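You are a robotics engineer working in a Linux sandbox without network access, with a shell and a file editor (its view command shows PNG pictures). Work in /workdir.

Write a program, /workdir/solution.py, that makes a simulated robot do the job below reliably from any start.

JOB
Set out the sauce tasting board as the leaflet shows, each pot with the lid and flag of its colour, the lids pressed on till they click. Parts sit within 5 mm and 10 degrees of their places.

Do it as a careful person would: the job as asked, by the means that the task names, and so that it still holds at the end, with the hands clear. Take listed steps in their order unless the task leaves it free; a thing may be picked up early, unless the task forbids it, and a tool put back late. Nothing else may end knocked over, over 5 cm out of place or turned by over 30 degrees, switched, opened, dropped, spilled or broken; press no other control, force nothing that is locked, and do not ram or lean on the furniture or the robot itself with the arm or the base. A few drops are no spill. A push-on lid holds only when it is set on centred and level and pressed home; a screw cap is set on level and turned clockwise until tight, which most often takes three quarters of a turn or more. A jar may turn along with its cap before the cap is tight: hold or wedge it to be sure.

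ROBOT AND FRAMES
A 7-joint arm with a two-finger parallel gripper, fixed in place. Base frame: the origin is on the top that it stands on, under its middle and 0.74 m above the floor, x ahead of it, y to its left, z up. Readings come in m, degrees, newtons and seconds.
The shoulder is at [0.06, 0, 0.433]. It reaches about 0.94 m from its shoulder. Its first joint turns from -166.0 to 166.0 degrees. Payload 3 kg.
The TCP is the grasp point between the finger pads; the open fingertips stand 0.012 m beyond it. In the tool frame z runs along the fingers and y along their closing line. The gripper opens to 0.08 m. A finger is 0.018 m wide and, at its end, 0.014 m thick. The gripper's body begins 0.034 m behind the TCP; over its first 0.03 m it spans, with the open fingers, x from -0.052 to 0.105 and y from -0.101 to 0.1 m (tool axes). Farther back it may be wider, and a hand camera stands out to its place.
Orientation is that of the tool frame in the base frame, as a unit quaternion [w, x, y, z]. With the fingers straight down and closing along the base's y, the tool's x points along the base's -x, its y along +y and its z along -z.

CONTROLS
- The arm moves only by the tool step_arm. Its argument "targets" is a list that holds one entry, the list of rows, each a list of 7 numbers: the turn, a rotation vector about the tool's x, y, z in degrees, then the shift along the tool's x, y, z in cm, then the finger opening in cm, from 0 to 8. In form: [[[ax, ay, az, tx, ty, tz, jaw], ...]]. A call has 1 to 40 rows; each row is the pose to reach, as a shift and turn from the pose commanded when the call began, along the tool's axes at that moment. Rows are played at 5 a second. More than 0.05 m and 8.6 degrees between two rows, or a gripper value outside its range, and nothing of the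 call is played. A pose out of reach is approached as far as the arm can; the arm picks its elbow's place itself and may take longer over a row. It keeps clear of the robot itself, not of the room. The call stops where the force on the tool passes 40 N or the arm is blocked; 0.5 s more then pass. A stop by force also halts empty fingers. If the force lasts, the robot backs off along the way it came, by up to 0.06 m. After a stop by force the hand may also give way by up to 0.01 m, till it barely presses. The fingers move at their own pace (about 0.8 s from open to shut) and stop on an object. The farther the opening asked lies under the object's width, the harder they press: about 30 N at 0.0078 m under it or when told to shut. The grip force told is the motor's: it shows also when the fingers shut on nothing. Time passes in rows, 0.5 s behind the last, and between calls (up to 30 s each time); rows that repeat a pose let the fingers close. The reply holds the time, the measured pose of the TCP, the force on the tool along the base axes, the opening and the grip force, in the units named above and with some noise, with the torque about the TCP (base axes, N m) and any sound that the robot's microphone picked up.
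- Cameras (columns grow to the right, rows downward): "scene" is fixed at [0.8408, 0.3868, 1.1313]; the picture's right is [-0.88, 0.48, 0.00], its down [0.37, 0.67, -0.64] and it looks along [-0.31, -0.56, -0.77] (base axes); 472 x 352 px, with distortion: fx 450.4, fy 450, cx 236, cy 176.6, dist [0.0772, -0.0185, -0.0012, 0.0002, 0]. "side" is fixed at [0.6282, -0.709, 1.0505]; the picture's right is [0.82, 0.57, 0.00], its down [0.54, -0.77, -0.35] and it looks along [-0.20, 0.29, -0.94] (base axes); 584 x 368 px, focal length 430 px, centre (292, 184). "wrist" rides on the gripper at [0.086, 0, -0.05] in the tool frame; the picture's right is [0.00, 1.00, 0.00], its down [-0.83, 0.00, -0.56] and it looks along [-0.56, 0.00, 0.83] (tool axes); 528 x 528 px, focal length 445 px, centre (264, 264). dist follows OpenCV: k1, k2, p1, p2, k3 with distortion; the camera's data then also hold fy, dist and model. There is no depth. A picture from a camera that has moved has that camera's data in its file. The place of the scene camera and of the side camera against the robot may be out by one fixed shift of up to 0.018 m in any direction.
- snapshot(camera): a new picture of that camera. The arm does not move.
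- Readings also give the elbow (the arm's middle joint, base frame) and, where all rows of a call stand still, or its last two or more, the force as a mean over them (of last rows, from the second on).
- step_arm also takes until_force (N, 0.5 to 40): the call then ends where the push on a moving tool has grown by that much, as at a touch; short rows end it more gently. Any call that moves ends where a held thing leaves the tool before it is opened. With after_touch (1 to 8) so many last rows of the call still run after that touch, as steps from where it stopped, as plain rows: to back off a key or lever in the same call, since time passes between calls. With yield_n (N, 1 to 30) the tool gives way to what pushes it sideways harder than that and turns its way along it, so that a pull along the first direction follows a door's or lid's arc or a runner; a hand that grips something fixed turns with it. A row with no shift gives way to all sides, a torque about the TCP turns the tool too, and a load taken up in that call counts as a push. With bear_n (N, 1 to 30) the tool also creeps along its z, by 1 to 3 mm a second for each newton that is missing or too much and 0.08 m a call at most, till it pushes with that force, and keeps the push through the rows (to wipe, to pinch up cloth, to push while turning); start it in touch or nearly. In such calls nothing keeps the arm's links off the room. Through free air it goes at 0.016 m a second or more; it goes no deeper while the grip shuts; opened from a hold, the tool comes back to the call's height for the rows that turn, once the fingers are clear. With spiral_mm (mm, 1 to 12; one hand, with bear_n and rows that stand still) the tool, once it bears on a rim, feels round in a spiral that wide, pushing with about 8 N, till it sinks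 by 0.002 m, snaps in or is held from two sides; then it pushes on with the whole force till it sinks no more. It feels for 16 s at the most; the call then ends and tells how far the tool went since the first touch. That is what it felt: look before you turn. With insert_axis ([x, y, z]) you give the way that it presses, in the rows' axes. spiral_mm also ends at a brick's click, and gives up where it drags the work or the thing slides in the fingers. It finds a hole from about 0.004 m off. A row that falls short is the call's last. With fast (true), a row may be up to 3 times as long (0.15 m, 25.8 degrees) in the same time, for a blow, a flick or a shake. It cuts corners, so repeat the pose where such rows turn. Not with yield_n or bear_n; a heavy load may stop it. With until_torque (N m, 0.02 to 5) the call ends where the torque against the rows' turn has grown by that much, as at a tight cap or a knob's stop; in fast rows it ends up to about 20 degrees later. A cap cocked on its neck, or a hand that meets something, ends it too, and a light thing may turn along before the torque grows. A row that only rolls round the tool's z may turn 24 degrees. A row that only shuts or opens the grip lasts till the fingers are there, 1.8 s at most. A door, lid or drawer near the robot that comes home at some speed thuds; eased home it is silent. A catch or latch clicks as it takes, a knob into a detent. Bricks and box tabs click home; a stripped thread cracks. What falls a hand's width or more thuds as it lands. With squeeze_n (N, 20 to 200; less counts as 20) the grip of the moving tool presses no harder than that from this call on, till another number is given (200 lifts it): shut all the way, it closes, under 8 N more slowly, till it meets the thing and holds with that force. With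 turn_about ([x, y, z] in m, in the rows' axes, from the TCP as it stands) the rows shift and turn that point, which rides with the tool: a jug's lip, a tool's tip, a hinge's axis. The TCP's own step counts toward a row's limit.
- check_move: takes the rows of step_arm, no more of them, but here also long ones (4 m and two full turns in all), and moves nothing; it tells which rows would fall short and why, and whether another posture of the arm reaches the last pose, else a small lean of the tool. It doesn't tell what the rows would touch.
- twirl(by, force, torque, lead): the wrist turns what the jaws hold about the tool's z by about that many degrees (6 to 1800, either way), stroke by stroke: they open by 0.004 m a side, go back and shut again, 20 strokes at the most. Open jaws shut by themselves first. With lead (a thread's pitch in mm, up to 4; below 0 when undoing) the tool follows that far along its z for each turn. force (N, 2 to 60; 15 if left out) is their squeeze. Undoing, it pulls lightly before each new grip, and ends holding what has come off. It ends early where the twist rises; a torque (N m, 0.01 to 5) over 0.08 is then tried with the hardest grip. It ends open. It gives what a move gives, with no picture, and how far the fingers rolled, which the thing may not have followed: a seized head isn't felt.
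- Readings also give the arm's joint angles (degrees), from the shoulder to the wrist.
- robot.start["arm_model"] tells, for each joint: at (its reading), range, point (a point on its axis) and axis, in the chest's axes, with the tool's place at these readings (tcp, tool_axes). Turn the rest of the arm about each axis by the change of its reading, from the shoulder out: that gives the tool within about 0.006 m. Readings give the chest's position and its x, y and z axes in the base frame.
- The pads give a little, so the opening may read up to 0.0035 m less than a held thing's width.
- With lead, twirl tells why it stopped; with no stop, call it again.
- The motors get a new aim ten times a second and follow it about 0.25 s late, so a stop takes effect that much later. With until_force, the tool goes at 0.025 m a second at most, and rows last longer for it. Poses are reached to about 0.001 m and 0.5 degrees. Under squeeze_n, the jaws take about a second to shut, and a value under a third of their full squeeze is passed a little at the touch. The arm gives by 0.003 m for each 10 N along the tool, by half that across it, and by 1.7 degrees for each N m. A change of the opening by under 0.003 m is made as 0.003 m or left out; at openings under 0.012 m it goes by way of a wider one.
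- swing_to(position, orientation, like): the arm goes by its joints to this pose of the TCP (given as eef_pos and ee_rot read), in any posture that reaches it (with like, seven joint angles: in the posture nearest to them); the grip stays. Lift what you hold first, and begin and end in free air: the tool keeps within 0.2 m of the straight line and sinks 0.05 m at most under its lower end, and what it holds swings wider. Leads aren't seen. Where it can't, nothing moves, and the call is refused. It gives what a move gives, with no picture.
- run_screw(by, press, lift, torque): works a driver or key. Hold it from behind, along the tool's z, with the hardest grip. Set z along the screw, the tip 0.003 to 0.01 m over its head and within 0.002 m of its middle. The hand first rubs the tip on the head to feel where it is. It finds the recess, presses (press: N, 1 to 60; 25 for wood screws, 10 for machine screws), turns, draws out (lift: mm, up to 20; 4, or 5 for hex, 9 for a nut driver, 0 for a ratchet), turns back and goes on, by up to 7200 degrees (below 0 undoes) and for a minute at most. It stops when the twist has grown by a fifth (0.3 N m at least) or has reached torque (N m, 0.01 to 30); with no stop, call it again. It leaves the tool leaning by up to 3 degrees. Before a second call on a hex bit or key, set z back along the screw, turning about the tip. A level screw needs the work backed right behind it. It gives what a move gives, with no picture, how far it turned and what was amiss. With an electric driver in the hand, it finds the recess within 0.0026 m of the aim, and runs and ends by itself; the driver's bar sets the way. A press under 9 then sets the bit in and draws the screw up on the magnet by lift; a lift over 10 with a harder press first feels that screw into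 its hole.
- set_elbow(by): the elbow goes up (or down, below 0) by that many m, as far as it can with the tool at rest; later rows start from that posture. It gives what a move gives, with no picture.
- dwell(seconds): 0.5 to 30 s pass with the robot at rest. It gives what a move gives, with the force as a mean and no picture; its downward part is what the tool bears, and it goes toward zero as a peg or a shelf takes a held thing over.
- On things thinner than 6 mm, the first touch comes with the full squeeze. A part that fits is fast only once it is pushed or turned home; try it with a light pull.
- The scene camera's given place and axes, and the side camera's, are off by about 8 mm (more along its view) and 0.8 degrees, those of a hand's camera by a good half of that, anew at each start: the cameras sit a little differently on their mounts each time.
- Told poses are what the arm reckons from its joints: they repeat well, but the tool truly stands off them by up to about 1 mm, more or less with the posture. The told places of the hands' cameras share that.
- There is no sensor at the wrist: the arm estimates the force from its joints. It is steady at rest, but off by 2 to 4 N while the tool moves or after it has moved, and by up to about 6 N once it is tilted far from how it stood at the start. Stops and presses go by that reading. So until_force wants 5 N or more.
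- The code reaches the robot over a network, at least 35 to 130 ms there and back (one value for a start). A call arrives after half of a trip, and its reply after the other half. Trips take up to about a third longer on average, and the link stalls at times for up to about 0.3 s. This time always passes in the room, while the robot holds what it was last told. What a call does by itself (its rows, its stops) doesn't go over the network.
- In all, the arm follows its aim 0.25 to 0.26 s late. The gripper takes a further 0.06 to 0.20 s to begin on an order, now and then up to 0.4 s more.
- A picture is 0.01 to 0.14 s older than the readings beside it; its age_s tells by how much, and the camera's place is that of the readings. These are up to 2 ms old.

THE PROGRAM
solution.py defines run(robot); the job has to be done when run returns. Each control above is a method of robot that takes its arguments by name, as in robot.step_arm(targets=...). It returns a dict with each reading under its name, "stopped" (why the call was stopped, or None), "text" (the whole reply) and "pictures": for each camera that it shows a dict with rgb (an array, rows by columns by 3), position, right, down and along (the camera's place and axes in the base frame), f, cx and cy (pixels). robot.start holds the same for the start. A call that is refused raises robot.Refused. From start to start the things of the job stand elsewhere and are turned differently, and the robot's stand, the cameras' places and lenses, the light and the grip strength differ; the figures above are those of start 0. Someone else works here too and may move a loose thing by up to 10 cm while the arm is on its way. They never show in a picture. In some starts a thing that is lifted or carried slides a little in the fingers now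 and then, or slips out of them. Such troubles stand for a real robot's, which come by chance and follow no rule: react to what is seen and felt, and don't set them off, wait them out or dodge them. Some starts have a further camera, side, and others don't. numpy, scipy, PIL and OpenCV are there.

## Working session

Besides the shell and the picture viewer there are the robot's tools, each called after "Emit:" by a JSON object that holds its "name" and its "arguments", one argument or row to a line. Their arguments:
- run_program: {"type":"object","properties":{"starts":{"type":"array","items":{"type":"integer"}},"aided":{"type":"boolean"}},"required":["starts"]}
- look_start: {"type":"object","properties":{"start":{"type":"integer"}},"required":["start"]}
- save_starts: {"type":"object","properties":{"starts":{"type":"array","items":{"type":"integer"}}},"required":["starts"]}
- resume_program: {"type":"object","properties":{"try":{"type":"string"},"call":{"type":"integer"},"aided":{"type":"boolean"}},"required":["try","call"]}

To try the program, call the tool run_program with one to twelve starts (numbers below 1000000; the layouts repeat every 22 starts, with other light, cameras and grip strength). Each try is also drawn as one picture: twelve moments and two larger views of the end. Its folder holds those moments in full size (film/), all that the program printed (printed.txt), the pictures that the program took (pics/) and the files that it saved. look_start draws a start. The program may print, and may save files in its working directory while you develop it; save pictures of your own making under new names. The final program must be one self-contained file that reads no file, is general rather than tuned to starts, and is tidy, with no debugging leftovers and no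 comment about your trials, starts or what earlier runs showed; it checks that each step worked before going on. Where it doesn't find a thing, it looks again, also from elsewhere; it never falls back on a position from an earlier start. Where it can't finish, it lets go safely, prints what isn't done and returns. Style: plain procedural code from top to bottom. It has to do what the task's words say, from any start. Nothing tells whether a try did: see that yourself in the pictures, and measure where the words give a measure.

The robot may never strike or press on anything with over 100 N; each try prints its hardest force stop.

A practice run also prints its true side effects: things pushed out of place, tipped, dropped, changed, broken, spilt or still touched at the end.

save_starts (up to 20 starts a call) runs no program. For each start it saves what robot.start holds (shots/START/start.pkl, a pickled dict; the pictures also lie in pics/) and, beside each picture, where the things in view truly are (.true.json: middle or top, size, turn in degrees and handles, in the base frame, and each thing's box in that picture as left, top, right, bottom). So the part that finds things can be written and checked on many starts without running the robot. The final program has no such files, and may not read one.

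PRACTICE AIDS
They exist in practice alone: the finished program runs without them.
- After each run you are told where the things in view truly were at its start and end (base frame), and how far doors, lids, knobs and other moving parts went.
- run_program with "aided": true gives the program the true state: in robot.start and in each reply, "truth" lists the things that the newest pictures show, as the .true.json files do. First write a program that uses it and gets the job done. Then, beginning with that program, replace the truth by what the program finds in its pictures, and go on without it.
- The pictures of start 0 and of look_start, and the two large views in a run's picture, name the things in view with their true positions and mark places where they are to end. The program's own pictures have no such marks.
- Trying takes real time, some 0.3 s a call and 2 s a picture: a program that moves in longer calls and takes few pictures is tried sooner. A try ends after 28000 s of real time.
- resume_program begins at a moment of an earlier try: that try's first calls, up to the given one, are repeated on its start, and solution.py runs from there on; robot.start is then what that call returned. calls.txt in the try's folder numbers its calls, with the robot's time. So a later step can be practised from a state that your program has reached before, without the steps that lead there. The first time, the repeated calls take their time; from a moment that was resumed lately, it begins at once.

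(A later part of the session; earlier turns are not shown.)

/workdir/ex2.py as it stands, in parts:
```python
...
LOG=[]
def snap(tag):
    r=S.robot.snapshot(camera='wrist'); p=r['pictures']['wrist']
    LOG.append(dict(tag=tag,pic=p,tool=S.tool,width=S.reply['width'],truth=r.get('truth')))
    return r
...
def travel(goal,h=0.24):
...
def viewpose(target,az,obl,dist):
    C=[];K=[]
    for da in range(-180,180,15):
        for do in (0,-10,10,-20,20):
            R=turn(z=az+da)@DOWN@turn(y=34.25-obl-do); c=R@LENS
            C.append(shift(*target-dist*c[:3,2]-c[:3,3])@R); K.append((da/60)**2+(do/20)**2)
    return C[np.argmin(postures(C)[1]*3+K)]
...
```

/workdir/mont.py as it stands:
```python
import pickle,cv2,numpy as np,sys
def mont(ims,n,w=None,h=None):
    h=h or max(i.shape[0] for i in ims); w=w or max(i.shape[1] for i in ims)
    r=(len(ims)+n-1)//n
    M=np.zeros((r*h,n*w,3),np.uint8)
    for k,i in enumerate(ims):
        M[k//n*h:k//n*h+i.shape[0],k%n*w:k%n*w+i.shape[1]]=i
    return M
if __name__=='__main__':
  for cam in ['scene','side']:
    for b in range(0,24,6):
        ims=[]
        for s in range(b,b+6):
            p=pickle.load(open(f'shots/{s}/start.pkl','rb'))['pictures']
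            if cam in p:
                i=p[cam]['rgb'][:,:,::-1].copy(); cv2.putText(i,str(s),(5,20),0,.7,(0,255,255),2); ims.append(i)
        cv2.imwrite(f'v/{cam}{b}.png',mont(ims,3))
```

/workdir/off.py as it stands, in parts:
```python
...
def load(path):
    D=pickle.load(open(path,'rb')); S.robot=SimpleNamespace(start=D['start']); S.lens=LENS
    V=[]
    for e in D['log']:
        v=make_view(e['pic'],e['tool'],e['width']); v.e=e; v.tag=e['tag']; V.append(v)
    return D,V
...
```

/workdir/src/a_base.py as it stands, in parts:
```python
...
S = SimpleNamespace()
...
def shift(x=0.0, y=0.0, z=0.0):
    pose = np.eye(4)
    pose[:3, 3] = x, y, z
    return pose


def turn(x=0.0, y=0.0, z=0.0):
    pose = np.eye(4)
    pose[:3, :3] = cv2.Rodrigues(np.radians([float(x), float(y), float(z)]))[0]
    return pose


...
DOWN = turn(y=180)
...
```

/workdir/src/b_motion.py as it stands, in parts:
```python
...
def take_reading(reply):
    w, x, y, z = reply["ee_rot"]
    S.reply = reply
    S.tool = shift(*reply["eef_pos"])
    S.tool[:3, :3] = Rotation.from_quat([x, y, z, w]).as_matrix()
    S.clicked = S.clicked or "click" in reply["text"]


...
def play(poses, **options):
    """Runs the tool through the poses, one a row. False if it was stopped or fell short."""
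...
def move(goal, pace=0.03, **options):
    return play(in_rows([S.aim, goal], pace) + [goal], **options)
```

```bash
cd /workdir && cat src/a_base.py src/b_motion.py src/c_see.py
```

```text
"""Sets out the sauce tasting board in the leaflet's order: pots, lids, flags, cups, handles.

Lengths are in metres, angles in degrees, poses are 4x4 matrices in the base frame.
The board's frame lies on the table under its middle, x towards its labelled front, y along it.
A part's frame lies in the middle of its foot, z towards its top.
"""
from types import SimpleNamespace

import cv2
import numpy as np
from numpy.linalg import inv, norm
from scipy import ndimage
from scipy.optimize import least_squares
from scipy.spatial.transform import Rotation

MAT_TOP, WELL_FLOOR, BOARD_TOP = 0.010, 0.022, 0.034
MAT = (-0.101, 0.219, -0.38, 0.38)
COLUMN = {"yellow": -0.108, "orange": -0.036, "red": 0.036, "green": 0.108}
CUP_COLUMN = {"green": -0.072, "orange": 0.072}
HANDLE_COLUMN = (-0.156, 0.156)
POT_ROW, FLAG_ROW, CUP_ROW = 0.042, -0.006, -0.048
UP = np.array([0.0, 0.0, 1.0])

S = SimpleNamespace()


# ---------------------------------------------------------------- geometry

def shift(x=0.0, y=0.0, z=0.0):
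    pose = np.eye(4)
    pose[:3, 3] = x, y, z
    return pose


def turn(x=0.0, y=0.0, z=0.0):
    pose = np.eye(4)
    pose[:3, :3] = cv2.Rodrigues(np.radians([float(x), float(y), float(z)]))[0]
    return pose


def nudge(six):
    """A small motion given as three millimetres and three degrees."""
    return shift(*np.asarray(six[:3]) / 1000) @ turn(*six[3:6])


def apply(pose, points):
    return np.asarray(points) @ pose[:3, :3].T + pose[:3, 3]


def rotvec(pose):
    return Rotation.from_matrix(pose[..., :3, :3]).as_rotvec(degrees=True)


def unit(vectors):
    return vectors / (norm(vectors, axis=-1, keepdims=True) + 1e-12)


def angle_between(a, b):
    return np.degrees(np.arccos(np.clip(unit(a) @ unit(b), -1, 1)))


def blend(a, b, share):
    step = inv(a) @ b
    return a @ shift(*step[:3, 3] * share) @ turn(*rotvec(step) * share)


def ring(radius, z=0.0, count=36):
    a = np.arange(count) * 2 * np.pi / count
    return np.c_[radius * np.cos(a), radius * np.sin(a), np.full(count, z)]


def grid(x0, x1, y0, y1, z0, z1, step=9.0):
    """Points that fill a box; by default only its corners."""
    axes = [np.linspace(a, b, int(np.ceil((b - a) / step)) + 1) for a, b in ((x0, x1), (y0, y1), (z0, z1))]
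    return np.stack(np.meshgrid(*axes, indexing="ij"), -1).reshape(-1, 3)


DOWN = turn(y=180)
LENS = shift(0.086, 0, -0.05) @ turn(y=-34.25) @ turn(z=90)


# ---------------------------------------------------------------- arm model

def forward(joints):
    """Tool poses, joint places and joint axes for rows of joint angles."""
    model, chest = S.robot.start["arm_model"], np.array(S.robot.start["chest position"])
    poses = np.tile(np.eye(4), (len(joints), 1, 1))
    places, axes = [], []
    for j in range(7):
        axis, place = unit(np.array(model["axis"][j])), chest + model["point"][j]
        places.append(poses[:, :3, :3] @ place + poses[:, :3, 3])
        axes.append(poses[:, :3, :3] @ axis)
        cross = np.cross(np.eye(3), axis)
        a = np.radians(joints[:, j] - model["at"][j])[:, None, None]
        step = np.tile(np.eye(4), (len(joints), 1, 1))
        step[:, :3, :3] += np.sin(a) * cross + (1 - np.cos(a)) * (cross @ cross)
        step[:, :3, 3] = place - step[:, :3, :3] @ place
        poses = poses @ step
    home = shift(*chest + model["tcp"])
    home[:3, :3] = Rotation.from_matrix(np.array(model["tool_axes"]).T).as_matrix()
    return poses @ home, np.stack(places, 1), np.stack(axes, 1)


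def postures(goals):
    """Elbow-up joint angles for tool poses, and the strain of each (inf: out of reach)."""
    goals = np.array(goals)
    low, high = np.array(S.robot.start["arm_model"]["range"]).T
    easy_low, easy_high = low + [25, 30, 100, 36, 40, 20, 22], high - [25, 8, 100, 7, 40, 20, 22]
    habit = np.array([0, 0, 0.01, 0, 0.002, 0, 0])
    bearing = np.degrees(np.arctan2(goals[:, 1, 3], goals[:, 0, 3] - 0.06))
    heading = np.degrees(np.arctan2(-goals[:, 1, 0] - goals[:, 0, 1], goals[:, 1, 1] - goals[:, 0, 0]))
    joints = np.tile([0.0, 25, 0, 120, 0, 35, 0], (len(goals), 1))
    joints[:, 0], joints[:, 6] = bearing, (bearing - heading + 225) % 360 - 225
    for weight in np.r_[np.geomspace(10, 1500, 26), [1500] * 8]:
        poses, places, axes = forward(joints)
        miss = np.c_[goals[:, :3, 3] - poses[:, :3, 3],
                     0.2 * np.radians(rotvec(goals[:, :3, :3] @ poses[:, :3, :3].transpose(0, 2, 1)))]
        slope = np.radians(weight) * np.concatenate([np.cross(axes, poses[:, None, :3, 3] - places), 0.2 * axes], 2)
        beyond = joints - np.clip(joints, easy_low, easy_high)
        stiff = np.where(beyond > 0, 1 / (high - easy_high), np.where(beyond < 0, 1 / 18, 0))
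        damping = 2e-4 + 2e-4 * weight ** 2 * norm(miss, axis=1, keepdims=True)
        normal = slope @ slope.transpose(0, 2, 1) + (stiff ** 2 + habit ** 2 + damping)[:, :, None] * np.eye(7)
        pull = (slope @ miss[:, :, None])[:, :, 0] * weight - stiff ** 2 * beyond - habit ** 2 * joints
        step = np.linalg.solve(normal, pull[:, :, None])[:, :, 0]
        joints = joints + step / np.maximum(1, np.abs(step).max(1, keepdims=True) / 25)
    strain = ((stiff * beyond) ** 2 + (habit * joints) ** 2).sum(1)
    good = (norm(miss, axis=1) < 0.001) & (joints > low + 1).all(1) & (joints < high - 1).all(1)
    return joints, np.where(good, strain, np.inf)


# ---------------------------------------------------------------- moving

def take_reading(reply):
    w, x, y, z = reply["ee_rot"]
    S.reply = reply
    S.tool = shift(*reply["eef_pos"])
    S.tool[:3, :3] = Rotation.from_quat([x, y, z, w]).as_matrix()
    S.clicked = S.clicked or "click" in reply["text"]


def rows_for(poses):
    steps = [inv(S.aim) @ pose for pose in poses]
    return [[[*map(float, rotvec(step)), *map(float, step[:3, 3] * 100), float(S.jaw * 100)] for step in steps]]


def play(poses, **options):
    """Runs the tool through the poses, one a row. False if it was stopped or fell short."""
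    while poses:
        count = 1
        while count < min(40, len(poses)) and norm(rotvec(inv(S.aim) @ poses[count])) < 165:
            count += 1
        take_reading(S.robot.step_arm(targets=rows_for(poses[:count]), **options))
        if S.reply["stopped"] or "out of reach" in S.reply["text"]:
            S.aim = S.tool
            return False
        S.aim, poses = poses[count - 1], poses[count:]
    return True


def in_rows(corners, pace):
    """Cuts a path into rows of at most pace metres and 8 degrees, eased at both ends."""
    sizes = [max(norm(b[:3, 3] - a[:3, 3]) / pace, norm(rotvec(inv(a) @ b)) / 8, 1e-6)
             for a, b in zip(corners, corners[1:])]
    marks = np.r_[0, np.cumsum(sizes)]
    speeds = np.r_[0.5, np.ones(int(marks[-1])), 0.5]
    rows = []
    for along in np.cumsum(speeds) / speeds.sum() * marks[-1]:
        k = min(np.searchsorted(marks, along) - 1, len(sizes) - 1)
        rows.append(blend(corners[k], corners[k + 1], (along - marks[k]) / sizes[k]))
    return rows


def move(goal, pace=0.03, **options):
    return play(in_rows([S.aim, goal], pace) + [goal], **options)


# ---------------------------------------------------------------- pictures

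TONE_MIX = np.array([[0.3, 1.5, 0.0], [0.5, -1.5, 1.5], [0.2, 0.0, -1.5]], np.float32)


def make_view(picture, tool, width):
    """A picture of the hand camera, with the pose of the tool that took it."""
    tool = tool.copy()
    axes = np.array([picture["right"], picture["down"], picture["along"]]).T
    tool[:3, :3] = Rotation.from_matrix(axes @ LENS[:3, :3].T).as_matrix()
    rgb = cv2.GaussianBlur(picture["rgb"].astype(np.float32), (0, 0), 0.8)
    return SimpleNamespace(rgb=rgb, tone=np.sqrt(rgb + 4) @ TONE_MIX, tool=tool, width=width, maps={},
                           f=picture["f"], centre=np.array([picture["cx"], picture["cy"]]) - 0.5)


def project(view, points):
    local = apply(inv(view.tool @ S.lens), points)
    return view.centre + view.f * local[..., :2] / np.maximum(local[..., 2:], 1e-3)


def sample(image, pixels):
    flat = np.clip(pixels.reshape(-1, 2), -9, 9000).astype(np.float32)
    sheet = np.resize(flat, (len(flat) // 1024 + 1, 1024, 2))
    values = cv2.remap(image, sheet, None, cv2.INTER_LINEAR, borderMode=cv2.BORDER_REPLICATE)
    return values.reshape(-1, *image.shape[2:])[:len(flat)].reshape(pixels.shape[:-1] + image.shape[2:])


def paint(mask, view, points, value=0):
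    pixels = np.clip(project(view, points), -5000, 5000).round().astype(np.int32)
    cv2.fillConvexPoly(mask, cv2.convexHull(pixels), value)


def open_area(view, blockers=()):
    """1 where the picture is hidden neither by the fingers nor by the given convex bodies."""
    mask = np.ones(view.rgb.shape[:2], np.float32)
    finger = np.vstack([grid(-0.009, 0.009, 0, 0.014, -0.01, 0.012), grid(-0.011, 0.011, 0.008, 0.028, -0.04, -0.022)])
    for side in (1, -1):
        paint(mask, view, apply(view.tool, (finger + [0, view.width / 2, 0]) * [1, side, 1]))
    for body in blockers:
        paint(mask, view, body)
    return cv2.erode(mask, np.ones((7, 7)), borderValue=0)


def edge_map(view, blur):
    """Edge strength (up to 1) times cosine and sine of twice the edge's direction."""
    if blur not in view.maps:
        smooth = cv2.GaussianBlur(view.tone, (0, 0), blur)
        gx, gy = (cv2.Sobel(smooth, cv2.CV_32F, *order) * np.float32(np.hypot(blur, 1) / 8) for order in ((1, 0), (0, 1)))
        xx, xy, yy = (gx * gx).sum(2), (gx * gy).sum(2), (gy * gy).sum(2)
        view.maps[blur] = np.dstack([xx - yy, 2 * xy]) / (xx + yy + 0.04)[..., None]
    return view.maps[blur]


def doubled(normals):
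    return np.c_[normals[:, 0] ** 2 - normals[:, 1] ** 2, 2 * normals[:, 0] * normals[:, 1]]


def image_normals(view, points, tangents):
    pixels = project(view, points)
    along = unit(project(view, points + 1e-4 * tangents) - pixels)
    return pixels, np.c_[along[:, 1], -along[:, 0]]


def nearest_edges(view, pixels, normals, reach):
    """The distance along each normal to the best edge within reach, and how clear that edge is."""
    steps = np.arange(-reach - 2, reach + 2.1, 0.5)
    across = np.c_[-normals[:, 1], normals[:, 0]][:, None, None] * np.array([-2, -0.7, 0.7, 2])[:, None]
    profile = sample(view.tone, pixels[:, None, None] + normals[:, None, None] * steps[:, None, None] + across).mean(2)
    slope = norm(profile[:, 2:] - profile[:, :-2], axis=2)
    before, here, after, steps = slope[:, :-2], slope[:, 1:-1], slope[:, 2:], steps[2:-2]
    clear = here ** 2 / (here ** 2 + 0.02) * ((here >= before) & (here > after))
    best = np.arange(len(pixels)), (clear * np.sqrt(here) * np.exp(-(steps / reach) ** 2)).argmax(1)
    fraction = (before - after)[best] / np.minimum((before - 2 * here + after)[best], -1e-6) / 4
    return steps[best[1]] + np.clip(fraction, -0.25, 0.25), clear[best]


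# ---------------------------------------------------------------- the board

def loop_points(corners, spacing):
    """Points and directions along a closed line."""
    sides = np.roll(corners, -1, 0) - corners
    ends = np.cumsum(norm(sides, axis=1))
    count = max(8, int(ends[-1] / spacing))
    along = (np.arange(count) + 0.5) * ends[-1] / count
    k = np.searchsorted(ends, along)
    return np.c_[corners[k] + sides[k] - unit(sides[k]) * (ends[k] - along)[:, None], unit(sides[k])]


def board_lines():
    square = np.array([[1, 1, 0], [-1, 1, 0], [-1, -1, 0], [1, -1, 0]])
    loops = [loop_points(square * [0.08, 0.17, 0], 0.007)]
    loops += [loop_points(ring(0.0222, 0, 90) + [POT_ROW, y, 0], 0.004) for y in COLUMN.values()]
    loops += [loop_points(square * [0.0022, 0.0053, 0] + [FLAG_ROW, y, 0], 0.003) for y in COLUMN.values()]
    loops += [loop_points(ring(0.02, 0, 90) + [CUP_ROW, y, 0], 0.004) for y in CUP_COLUMN.values()]
    loops += [loop_points(ring(0.0043) + [x, y, 0], 0.002) for y in HANDLE_COLUMN for x in (-0.04, 0.04)]
    return np.vstack(loops) + [0, 0, BOARD_TOP, 0, 0, 0]


BOARD_LINES = board_lines()


def spot_board(view, centre):
    """Slides the board's pattern over the picture as seen from above; gives the best pose and its match."""
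    cell, half, size = 0.003, 170, 66
    x, y = np.meshgrid(*[np.arange(-half, half + 1) * cell] * 2)
    pixels = project(view, np.dstack([x + centre[0], y + centre[1], np.full_like(x, BOARD_TOP)]))
    edges = edge_map(SimpleNamespace(tone=sample(view.tone, pixels), maps={}), 0.8)
    edges *= sample(open_area(view), pixels)[..., None]
    best = (None, 0)
    for yaw in np.arange(0, 360, 2.0):
        points, tangents = (apply(turn(z=yaw), BOARD_LINES[:, k:k + 3]) for k in (0, 3))
        pattern = np.zeros((2 * size + 1, 2 * size + 1, 2), np.float32)
        column, row = (points[:, :2] / cell + size).round().astype(int).T
        np.add.at(pattern, (row, column), -doubled(tangents) / len(points))
        _, match, _, at = cv2.minMaxLoc(cv2.matchTemplate(edges, pattern, cv2.TM_CCORR))
        if match > best[1]:
            best = shift(*centre[:2] + (np.array(at) + size - half) * cell) @ turn(z=yaw), match
    return best


def board_edges(view, board, reach, mask):
    pixels, normals = image_normals(view, apply(board, BOARD_LINES[:, :3]), BOARD_LINES[:, 3:] @ board[:3, :3].T)
    offsets, clear = nearest_edges(view, pixels, normals, reach)
    keep = (sample(mask, pixels) > 0.9) & (clear > 0.3)
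    return BOARD_LINES[keep, :3], (pixels + offsets[:, None] * normals)[keep], (normals * clear[:, None])[keep]


def misses(view, pose, edges):
    points, pixels, normals = edges
    return ((project(view, apply(pose, points)) - pixels) * normals).sum(1)


def calibrate(views):
    """Fits the camera's seat on the hand and the board's pose to pictures from several sides."""
    masks = [open_area(view) for view in views]
    slides = grid(-0.03, 0.03, -0.03, 0.03, -0.012, 0.012, 0.003)
    guesses = []
    for view, mask in zip(views, masks):
        points = apply(S.board, BOARD_LINES[::2, :3])
        _, normals = image_normals(view, points, BOARD_LINES[::2, 3:] @ S.board[:3, :3].T)
        seen = sample(edge_map(view, 1.5) * mask[..., None], project(view, points + slides[:, None]))
        match = (seen * doubled(normals)).sum((1, 2))
        guesses.append(shift(*slides[match.argmax()]) @ S.board)
        mask *= match.max() > 40
    board, values = S.board, np.zeros(10)

    def errors(values):
        S.lens = LENS @ nudge(values)
        S.board = board @ nudge([*values[6:9], 0, 0, values[9]])
        return np.concatenate([misses(view, S.board, found) for view, found in zip(views, edges)]
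                              + [values[:6] * [0.03, 0.03, 0.03, 0.3, 0.3, 0.3], np.full(40, 0.3 * values[8])])

    for reach in (5, 4, 2, 1.5):
        edges = [board_edges(view, guess, reach, mask) for view, guess, mask in zip(views, guesses, masks)]
        values = least_squares(errors, values, loss="soft_l1", f_scale=reach / 5).x
        left = errors(values)
        guesses = [S.board] * len(views)
    return np.median(np.abs(left))
```

```bash
cd /workdir && cat ex2.py off.py t1.py dv.py sheet.py tr.py
```

```text
import pickle,time
LOG=[]
def snap(tag):
    r=S.robot.snapshot(camera='wrist'); p=r['pictures']['wrist']
    LOG.append(dict(tag=tag,pic=p,tool=S.tool,width=S.reply['width'],truth=r.get('truth')))
    return r
def raised(p,h):
    d=unit(UP-p[:3,2]); return shift(*d*max(0,h-p[2,3])/d[2])@p
def travel(goal,h=0.24):
    S.aim=S.tool
    a,b=raised(S.aim,h),raised(goal,h)
    q,s=postures([a,b])
    t=np.linspace(0,1,12)[1:-1]
    mid=forward(q[0]+t[:,None]*(q[1]-q[0]))[0]; mid[:,2,3]=a[2,3]+t*(b[2,3]-a[2,3])
    path=[a,*mid,b,goal]
    txt=S.robot.check_move(targets=rows_for(path))['text']
    if 'fall short' in txt or abs(S.reply['joint angles'][2])>45:
        move(a)
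        x,y,z,w=Rotation.from_matrix(b[:3,:3]).as_quat()
        try: take_reading(S.robot.swing_to(position=b[:3,3].tolist(),orientation=[w,x,y,z],like=q[1].tolist())); S.aim=S.tool
        except S.robot.Refused as e: print('refused',e,file=F)
        move(goal); print('swing',txt,file=F)
    else: play(in_rows([S.aim]+path,0.045)+[goal])
    print(np.round(S.reply['joint angles']),postures([goal])[0].round(),((S.tool-goal)[:3,3]*1000).round(1),S.reply['t'],file=F)
def viewpose(target,az,obl,dist):
    C=[];K=[]
    for da in range(-180,180,15):
        for do in (0,-10,10,-20,20):
            R=turn(z=az+da)@DOWN@turn(y=34.25-obl-do); c=R@LENS
            C.append(shift(*target-dist*c[:3,2]-c[:3,3])@R); K.append((da/60)**2+(do/20)**2)
    return C[np.argmin(postures(C)[1]*3+K)]
def run(robot):
    global F
    F=open('out.txt','w'); t0=time.time()
    S.robot=robot; S.clicked=False; S.jaw=0.08; take_reading(robot.start); S.aim=S.tool
    T={t['name']:np.array(t['centre']) for t in robot.start['truth']}
    d=T['red flag']-T['orange flag']; yaw=np.degrees(np.arctan2(d[1],d[0]))-90
    B=shift(*(T['red flag']+T['orange flag'])[:2]/2)@turn(z=yaw)@shift(-0.164)
    move(shift(z=0.4-S.tool[2,3])@S.tool)
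    c=apply(B,[0.1,-0.1,0]); travel(viewpose(c,np.degrees(np.arctan2(c[1],c[0])),8,0.62)); snap('find')
    for u,v,az,obl,dist in [(0.02,-0.3,-90,25,.45),(0.02,0,-90,25,.42),(0.06,0.28,-90,20,.45),(0.08,0.28,0,8,.45),(0.04,0,0,8,.45),(0.02,-0.3,0,8,.47),(0.02,-0.3,90,20,.45),(0.02,0,90,25,.42),(0.06,0.28,90,25,.45)]:
        travel(viewpose(apply(B,[u,v,0.02]),yaw+az,obl,dist)); snap('survey')
    things=sorted(robot.start['truth'],key=lambda t:-t['tilt'])
    rng=np.random.default_rng(int(abs(robot.start['eef_pos'][0])*1e4))
    pick=things[:2]+[things[k] for k in rng.choice(np.arange(2,len(things)),2,replace=False)]
    for t in pick:
        c=np.array(t['centre']); b=np.degrees(np.arctan2(c[1],c[0]))
        for az in (50,-50):
            travel(viewpose(c,b+az,25,0.22),0.2); snap(t['name'])
    pickle.dump(dict(start=robot.start,log=LOG),open('log.pkl','wb')); print(round(time.time()-t0)); F.close()
import pickle,time,sys,glob
from dv import mont,save
for f in sorted(glob.glob('src/[a-y]_*.py')): exec(compile(open(f).read(),f,'exec'))
np.set_printoptions(suppress=True,linewidth=170,precision=2)
def load(path):
    D=pickle.load(open(path,'rb')); S.robot=SimpleNamespace(start=D['start']); S.lens=LENS
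    V=[]
    for e in D['log']:
        v=make_view(e['pic'],e['tool'],e['width']); v.e=e; v.tag=e['tag']; V.append(v)
    return D,V
SV=(0,1,2,4,5,6,7,8,9,10,11,12)
exec(open('off.py').read())
C={}
for s in SV:
    D,V=load(f'runs/007_start{s}/log.pkl'); t=time.time()
    if len(sys.argv)>1:
        for v in V:
            if sys.argv[1]=='a': v.tool[:3,3]=v.e['pic']['position']-v.tool[:3,:3]@LENS[:3,3]
            else: v.tool=v.e['tool']
    c=V[0].tool@LENS; cen=c[:3,3]-c[:3,2]*c[2,3]/c[2,2]
    S.board,m=spot_board(V[0],cen); t1=time.time()-t
    e=calibrate(V[:10]); d=inv(LENS)@S.lens
    print(s,round(e,2),S.board[:3,3]*1000,rotvec(S.board)[2].round(2),d[:3,3]*1000,rotvec(d))
    C[s]=(S.board,S.lens)
if len(sys.argv)==1: pickle.dump(C,open('cal.pkl','wb'))
import numpy as np, cv2, pickle, glob
from mont import mont
from scipy.spatial.transform import Rotation as Rot
np.set_printoptions(suppress=True,linewidth=160,precision=4)
def cam(p): return np.array(p['position']),np.array([p['right'],p['down'],p['along']]).T
def proj(p,X):
    c,R=cam(p); Y=(X-c)@R
    return np.stack([p['cx']+p['f']*Y[...,0]/Y[...,2],p['cy']+p['f']*Y[...,1]/Y[...,2]],-1)
def rect(p,x0,x1,y0,y1,z,res):
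    Y,X=np.meshgrid(np.arange(y0,y1,res),np.arange(x0,x1,res))
    uv=proj(p,np.stack([X,Y,X*0+z],-1)).astype(np.float32)
    return cv2.remap(p['rgb'],uv[...,0],uv[...,1],cv2.INTER_CUBIC)
def save(n,i): cv2.imwrite('v/'+n+'.png',np.ascontiguousarray(i[...,::-1]) if i.ndim==3 else i)
import sys,glob,cv2
from mont import mont
d=sys.argv[1]; a=int(sys.argv[2]); b=int(sys.argv[3]); n=int(sys.argv[4]) if len(sys.argv)>4 else 3
sc=float(sys.argv[5]) if len(sys.argv)>5 else 1
fs=sorted(glob.glob(f'runs/{d}*/pics/*wrist.png'))[a:b]
ims=[]
for f in fs:
    i=cv2.imread(f); i=cv2.resize(i,None,fx=sc,fy=sc,interpolation=cv2.INTER_AREA); cv2.putText(i,f.split('/')[-1][:3],(5,20),0,.6,(0,255,255),2); ims.append(i)
cv2.imwrite('v/s.png',mont(ims,n))
import json,glob
def truth(s):
    T={}
    for f in glob.glob(f'shots/{s}/pics/*.true.json'):
        for t in json.load(open(f))['things']:
            T[(t['name'],tuple(t.get('centre',t.get('top',[0]))))]=t
    return [T[k] for k in sorted(T)]
if __name__=='__main__':
  names=set()
  for s in range(26):
    T=truth(s); names|={t['name'] for t in T}
    print(s,len(T),' '.join(f"{t['name'][:3]}{t['name'].split()[-1][0].upper()}({t['centre'][0]*100:.0f},{t['centre'][1]*100:.0f}){'t%d'%t['tilt'] if t['tilt'] else ''}" for t in sorted(T,key=lambda t:t['name'].split()[-1]) if 'flag' not in t['name'] or 'red' in t['name']))
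  print(names)
```

```bash
cd /workdir && python3 sheet.py 007_start0 1 10 3 1; ls runs/007_start0/pics | head -50; python3 -c "
import pickle
D=pickle.load(open('runs/007_start0/log.pkl','rb'))
for t in D['start']['truth']: print(t)
print(D['start'].keys())
"
```

```text
000_scene.json
000_scene.png
000_side.json
000_side.png
000_wrist.json
000_wrist.png
005_wrist.json
005_wrist.png
008_wrist.json
008_wrist.png
012_wrist.json
012_wrist.png
015_wrist.json
015_wrist.png
019_wrist.json
019_wrist.png
022_wrist.json
022_wrist.png
026_wrist.json
026_wrist.png
029_wrist.json
029_wrist.png
033_wrist.json
033_wrist.png
036_wrist.json
036_wrist.png
040_wrist.json
040_wrist.png
043_wrist.json
043_wrist.png
047_wrist.json
047_wrist.png
050_wrist.json
050_wrist.png
054_wrist.json
054_wrist.png
057_wrist.json
057_wrist.png
061_wrist.json
061_wrist.png
064_wrist.json
064_wrist.png
{'name': 'maple sauce pot', 'centre': [0.464, -0.655, 0.031], 'size': [0.051, 0.051, 0.042], 'yaw': 17.0, 'tilt': 0, 'foot_top_z': [0.01, 0.052]}
{'name': 'yellow flag', 'centre': [0.44, -0.326, 0.05], 'size': [0.036, 0.004, 0.08], 'yaw': 90.0, 'tilt': 0, 'foot_top_z': [0.01, 0.09]}
{'name': 'ginger sauce pot', 'centre': [0.379, -0.736, 0.031], 'size': [0.051, 0.051, 0.042], 'yaw': 34.0, 'tilt': 0, 'foot_top_z': [0.01, 0.052]}
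{'name': 'orange flag', 'centre': [0.44, -0.462, 0.05], 'size': [0.036, 0.004, 0.08], 'yaw': 90.0, 'tilt': 0, 'foot_top_z': [0.01, 0.09]}
{'name': 'chilli sauce pot', 'centre': [0.505, -0.358, 0.027], 'size': [0.051, 0.051, 0.042], 'yaw': 142.0, 'tilt': 22, 'foot_top_z': [-0.006, 0.059]}
{'name': 'red flag', 'centre': [0.44, -0.258, 0.05], 'size': [0.036, 0.004, 0.08], 'yaw': 90.0, 'tilt': 0, 'foot_top_z': [0.01, 0.09]}
{'name': 'herb sauce pot', 'centre': [0.345, -0.597, 0.031], 'size': [0.051, 0.051, 0.042], 'yaw': 90.0, 'tilt': 0, 'foot_top_z': [0.01, 0.052]}
{'name': 'green flag', 'centre': [0.44, -0.394, 0.05], 'size': [0.036, 0.004, 0.08], 'yaw': 90.0, 'tilt': 0, 'foot_top_z': [0.01, 0.09]}
{'name': 'celery cup', 'centre': [0.18, -0.792, 0.021], 'size': [0.046, 0.046, 0.091], 'yaw': -160.0, 'tilt': 86, 'foot_top_z': [-0.009, 0.052]}
{'name': 'carrot cup', 'centre': [0.209, -0.673, 0.055], 'size': [0.046, 0.046, 0.091], 'yaw': 3.0, 'tilt': 0, 'foot_top_z': [0.01, 0.101]}
{'name': 'board handle', 'centre': [0.238, -0.12, 0.046], 'size': [0.014, 0.104, 0.071], 'yaw': 90.0, 'tilt': 0, 'foot_top_z': [0.01, 0.081]}
{'name': 'board handle', 'centre': [0.238, -0.04, 0.046], 'size': [0.014, 0.104, 0.071], 'yaw': 90.0, 'tilt': 0, 'foot_top_z': [0.01, 0.081]}
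{'name': 'yellow pot lid', 'centre': [0.447, -0.154, 0.016], 'size': [0.058, 0.058, 0.012], 'yaw': -176.0, 'tilt': 0, 'foot_top_z': [0.01, 0.022]}
{'name': 'orange pot lid', 'centre': [0.495, -0.268, 0.014], 'size': [0.058, 0.058, 0.012], 'yaw': 157.0, 'tilt': 18, 'foot_top_z': [-0.003, 0.032]}
{'name': 'red pot lid', 'centre': [0.304, 0.023, 0.015], 'size': [0.058, 0.058, 0.012], 'yaw': 1.0, 'tilt': 19, 'foot_top_z': [0.0, 0.03]}
{'name': 'green pot lid', 'centre': [0.47, 0.027, 0.013], 'size': [0.058, 0.058, 0.012], 'yaw': -78.0, 'tilt': 14, 'foot_top_z': [-0.002, 0.027]}
dict_keys(['stopped', 'text', 't', 'eef_pos', 'ee_rot', 'contact_force', 'moment', 'width', 'finger_force', 'joint angles', 'elbow', 'chest position', 'chest axes', 'truth', 'pictures', 'arm_model'])
```

View /workdir/v/s.png

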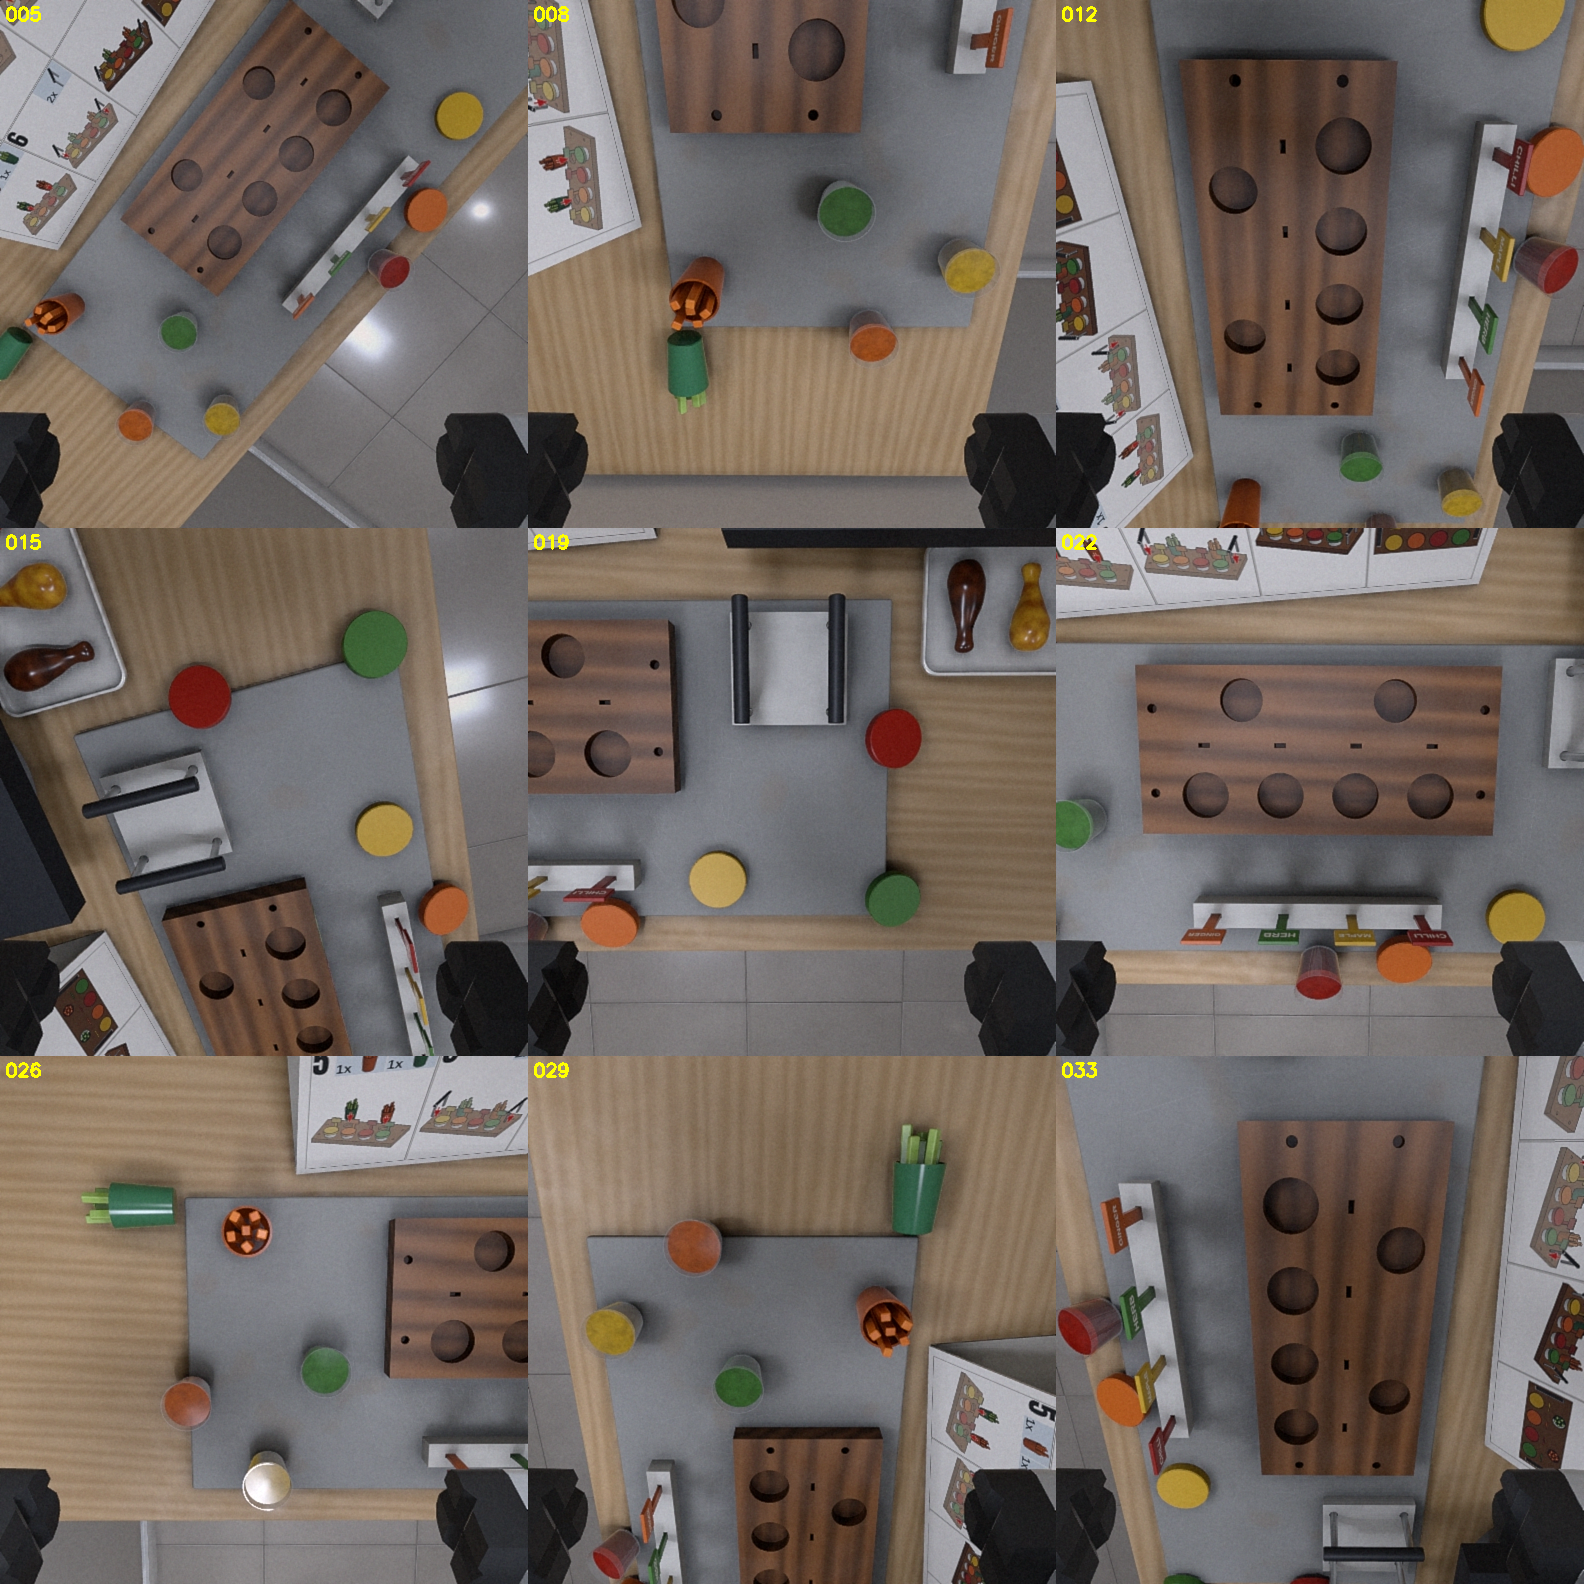

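```bash
cd /workdir && python3 -c "
import pickle,numpy as np
np.set_printoptions(suppress=True,precision=4)
D=pickle.load(open('runs/007_start2/log.pkl','rb'))
for t in D['start']['truth']: print(t['name'],t['centre'],t['yaw'],t['tilt'])
C=pickle.load(open('cal.pkl','rb'))
for s in C: print(s,C[s][0][:3,3],np.degrees(np.arctan2(C[s][0][1,0],C[s][0][0,0])).round(2))
"; cat runs/006_start2/calls.txt | head -20; cat mont.py
```

```text
maple sauce pot [0.45, -0.722, 0.031] -170.0 0
yellow flag [0.44, -0.326, 0.05] 90.0 0
ginger sauce pot [0.319, -0.687, 0.031] 35.0 0
orange flag [0.44, -0.462, 0.05] 90.0 0
chilli sauce pot [0.504, -0.574, 0.027] -112.0 24
red flag [0.44, -0.258, 0.05] 90.0 0
herb sauce pot [0.156, -0.638, 0.027] -173.0 24
green flag [0.44, -0.394, 0.05] 90.0 0
celery cup [0.24, -0.597, 0.055] 90.0 0
carrot cup [0.208, -0.722, 0.055] -131.0 0
board handle [0.238, -0.12, 0.046] 90.0 0
board handle [0.238, -0.04, 0.046] 90.0 0
yellow pot lid [0.355, -0.123, 0.016] 90.0 0
orange pot lid [0.471, -0.165, 0.016] 145.0 0
red pot lid [0.355, -0.033, 0.016] 90.0 0
green pot lid [0.445, -0.001, 0.016] 147.0 0
0 [ 0.2756 -0.3596  0.001 ] 0.04
1 [ 0.2746 -0.3605  0.0016] -0.07
2 [ 0.2753 -0.3597  0.0013] -0.0
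4 [ 0.3248 -0.3593  0.0005] 0.04
5 [ 0.275  -0.3603  0.0006] 0.1
6 [ 0.2745 -0.3598  0.0021] -0.03
7 [ 0.2742 -0.3602  0.0011] -0.19
8 [0.41   0.325  0.0006] 90.01
9 [ 0.2749 -0.3604  0.0019] -0.02
10 [ 0.2747 -0.3597  0.0011] -0.04
11 [ 0.4497 -0.0593  0.0001] 45.01
12 [ 0.2744 -0.3608  0.0012] -0.03
1 3.4 s step_arm
2 3.5 s snapshot
3 5.9 s step_arm
4 7.1 s step_arm
5 8.2 s step_arm
6 9.4 s step_arm
7 10.6 s step_arm
8 11.8 s step_arm
9 13.0 s step_arm
10 14.2 s step_arm
11 15.4 s step_arm
12 17.9 s step_arm
13 18.0 s snapshot
14 19.6 s step_arm
15 19.7 s snapshot
16 20.9 s step_arm
17 22.7 s step_arm
18 22.8 s snapshot
19 26.0 s step_arm
20 26.0 s snapshot
import pickle,cv2,numpy as np,sys
def mont(ims,n,w=None,h=None):
    h=h or max(i.shape[0] for i in ims); w=w or max(i.shape[1] for i in ims)
    r=(len(ims)+n-1)//n
    M=np.zeros((r*h,n*w,3),np.uint8)
    for k,i in enumerate(ims):
        M[k//n*h:k//n*h+i.shape[0],k%n*w:k%n*w+i.shape[1]]=i
    return M
if __name__=='__main__':
  for cam in ['scene','side']:
    for b in range(0,24,6):
        ims=[]
        for s in range(b,b+6):
            p=pickle.load(open(f'shots/{s}/start.pkl','rb'))['pictures']
            if cam in p:
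                i=p[cam]['rgb'][:,:,::-1].copy(); cv2.putText(i,str(s),(5,20),0,.7,(0,255,255),2); ims.append(i)
        cv2.imwrite(f'v/{cam}{b}.png',mont(ims,3))
```

```bash
cd /workdir && cat > ex3.py <<'EOF'
def say(*a): print(*a,file=F); F.flush()
def st(tag=''):
    r=S.reply; extra=[l for l in r['text'].split('\n') if not any(l.startswith(k) for k in ('t:','eef','ee_','contact','moment','width','finger','joint','elbow','chest'))]
    say(tag,np.round(np.array(r['eef_pos'])*1000,1),r['contact_force'],r['moment'],r['width'],r['finger_force'],r['stopped'],extra)
def tr(name,near=None):
    T=[t for t in snap(name)['truth'] if t['name']==name]
    if near is not None: T.sort(key=lambda t:norm(np.array(t['centre'][:2])-near[:2]))
    if T: say('   truth',T[0]); return np.array(T[0]['centre'])
def P(p,psi,lean=0): return shift(*p)@turn(z=psi)@DOWN@turn(y=lean)
def grip(w,**k):
    S.jaw=w; play([S.aim]*7,**k); st('grip')
def pick(p,psi,sq=20,lean=0,op=0.08):
    S.jaw=op; g=P(p,psi,lean); travel(shift(z=.06)@g,0.2); snap('pre'); move(g,0.015); st('at'); grip(0,squeeze_n=sq)
    move(shift(z=.01)@g,0.005); st('lift1'); move(shift(z=.03)@g,0.005); st('lift2'); move(shift(z=.1)@g); st('lift3'); return g
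def descend(g,n,step=0.002,lim=25):
    f0=S.reply['contact_force'][2]
    for k in range(n):
        move(shift(z=-step*(k+1))@g); st('  d')
        if S.reply['contact_force'][2]-f0>lim: break
def run(robot):
    global F
    F=open('out.txt','w')
    S.robot=robot; S.clicked=False; S.jaw=0.08; take_reading(robot.start); S.aim=S.tool
    T={t['name']:np.array(t['centre']) for t in robot.start['truth']}
    bx,by=0.275,-0.36
    try:
        c=T['ginger sauce pot']; pick([c[0],c[1],0.04],-90)
        g=P([bx+.042,by-.036,0.07],-90); travel(g,0.2); tr('ginger sauce pot'); move(shift(z=-.025)@g,0.003,until_force=8); st('seat'); grip(0.065); move(shift(z=.08)@S.aim); pc=tr('ginger sauce pot')
        c=T['orange pot lid']; pick([c[0],c[1],0.024],-90)
        g=P([pc[0],pc[1],0.085],-90); travel(g,0.2); lc=tr('orange pot lid'); st('hover')
        g=shift(*(pc-lc)[:2])@g; move(shift(z=.01)@g); move(g); tr('orange pot lid'); st('hover')
        descend(g,14,0.0015,30); tr('orange pot lid'); grip(0.075); move(shift(z=.04)@g); tr('orange pot lid')
        grip(0.02); g=P([pc[0],pc[1],0.088],-90); move(g); descend(g,20,0.0015,30); move(shift(z=.06)@g); tr('orange pot lid')
        c=T['orange flag']; pick([c[0],c[1],0.08],-90,op=0.03)
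        g=P([bx-.006,by-.036,0.112],-90); travel(g,0.22); fc=tr('orange flag'); st('hover')
        descend(g,18,0.002,10); tr('orange flag'); grip(0.025); move(shift(z=.06)@g); tr('orange flag')
        c=np.array([0.238,-0.12,0.074]); pick(c,0,sq=60,lean=0,op=0.04)
        g=P([bx,by+.156,0.106],0); travel(g,0.22); hc=tr('board handle',g[:3,3]); st('hover')
        descend(g,24,0.002,30); tr('board handle',g[:3,3]); move(shift(z=.004)@S.tool); st('pull'); move(shift(z=-.004)@S.aim); grip(0.04); move(shift(z=.06)@g); tr('board handle',g[:3,3])
        for az in (-90,-45,0,45,90,150):
            travel(viewpose(np.array([bx+.02,by-.036,0.05]),az,45,0.22),0.22); snap('after')
    finally:
        pickle.dump(dict(start=robot.start,log=LOG),open('log.pkl','wb')); F.close()
EOF
cat src/a_base.py src/b_motion.py src/c_see.py ex2.py ex3.py > solution.py
```

```text
(no output)
```

Emit:
{"name": "run_program", "arguments": {
  "starts": [2],
  "aided": true
}}

```text
start 2: the program ran to its end; ended at 227 s after 167 calls; force stops 3, the hardest at 46 N; side effects: none; picture: runs/008_start2/film.png
truly, at the start (base frame, m): maple sauce pot middle [0.45, -0.722, 0.031], turned -170.0 degrees; yellow flag middle [0.44, -0.326, 0.05], turned 90.0 degrees; ginger sauce pot middle [0.319, -0.687, 0.031], turned 35.0 degrees; orange flag middle [0.44, -0.462, 0.05], turned 90.0 degrees; chilli sauce pot middle [0.504, -0.574, 0.027], turned -112.0 degrees; red flag middle [0.44, -0.258, 0.05], turned 90.0 degrees; herb sauce pot middle [0.156, -0.638, 0.027], turned -173.0 degrees; green flag middle [0.44, -0.394, 0.05], turned 90.0 degrees; celery cup middle [0.24, -0.597, 0.055], turned 90.0 degrees; carrot cup middle [0.208, -0.722, 0.055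], turned -131.0 degrees; board handle middle [0.238, -0.12, 0.046], turned 90.0 degrees; board handle middle [0.238, -0.04, 0.046], turned 90.0 degrees; yellow pot lid middle [0.355, -0.123, 0.016], turned 90.0 degrees; orange pot lid middle [0.471, -0.165, 0.016], turned 145.0 degrees; red pot lid middle [0.355, -0.033, 0.016], turned 90.0 degrees; green pot lid middle [0.445, -0.001, 0.016], turned 147.0 degrees
truly, at the end (base frame, m): maple sauce pot middle [0.45, -0.722, 0.031], turned -170.0 degrees; yellow flag middle [0.44, -0.326, 0.05], turned 90.0 degrees; ginger sauce pot middle [0.352, -0.643, 0.031], turned 33.0 degrees; orange flag middle [0.308, -0.395, 0.012], turned 91.0 degrees; chilli sauce pot middle [0.504, -0.574, 0.027], turned -112.0 degrees; red flag middle [0.44, -0.258, 0.05], turned 90.0 degrees; herb sauce pot middle [0.156, -0.638, 0.027], turned -173.0 degrees; green flag middle [0.44, -0.394, 0.05], turned 90.0 degrees; celery cup middle [0.24, -0.597, 0.055], turned 90.0 degrees; carrot cup middle [0.208, -0.722, 0.055], turned -131.0 degrees; board handle middle [0.275, -0.202, 0.046], turned 90.0 degrees; board handle middle [0.238, -0.04, 0.046], turned 90.0 degrees; yellow pot lid middle [0.355, -0.123, 0.016], turned 90.0 degrees; orange pot lid middle [0.471, -0.165, 0.016], turned 145.0 degrees; red pot lid middle [0.355, -0.033, 0.016], turned 90.0 degrees; green pot lid middle [0.453, 0.04, 0.016], turned 123.0 degrees
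```

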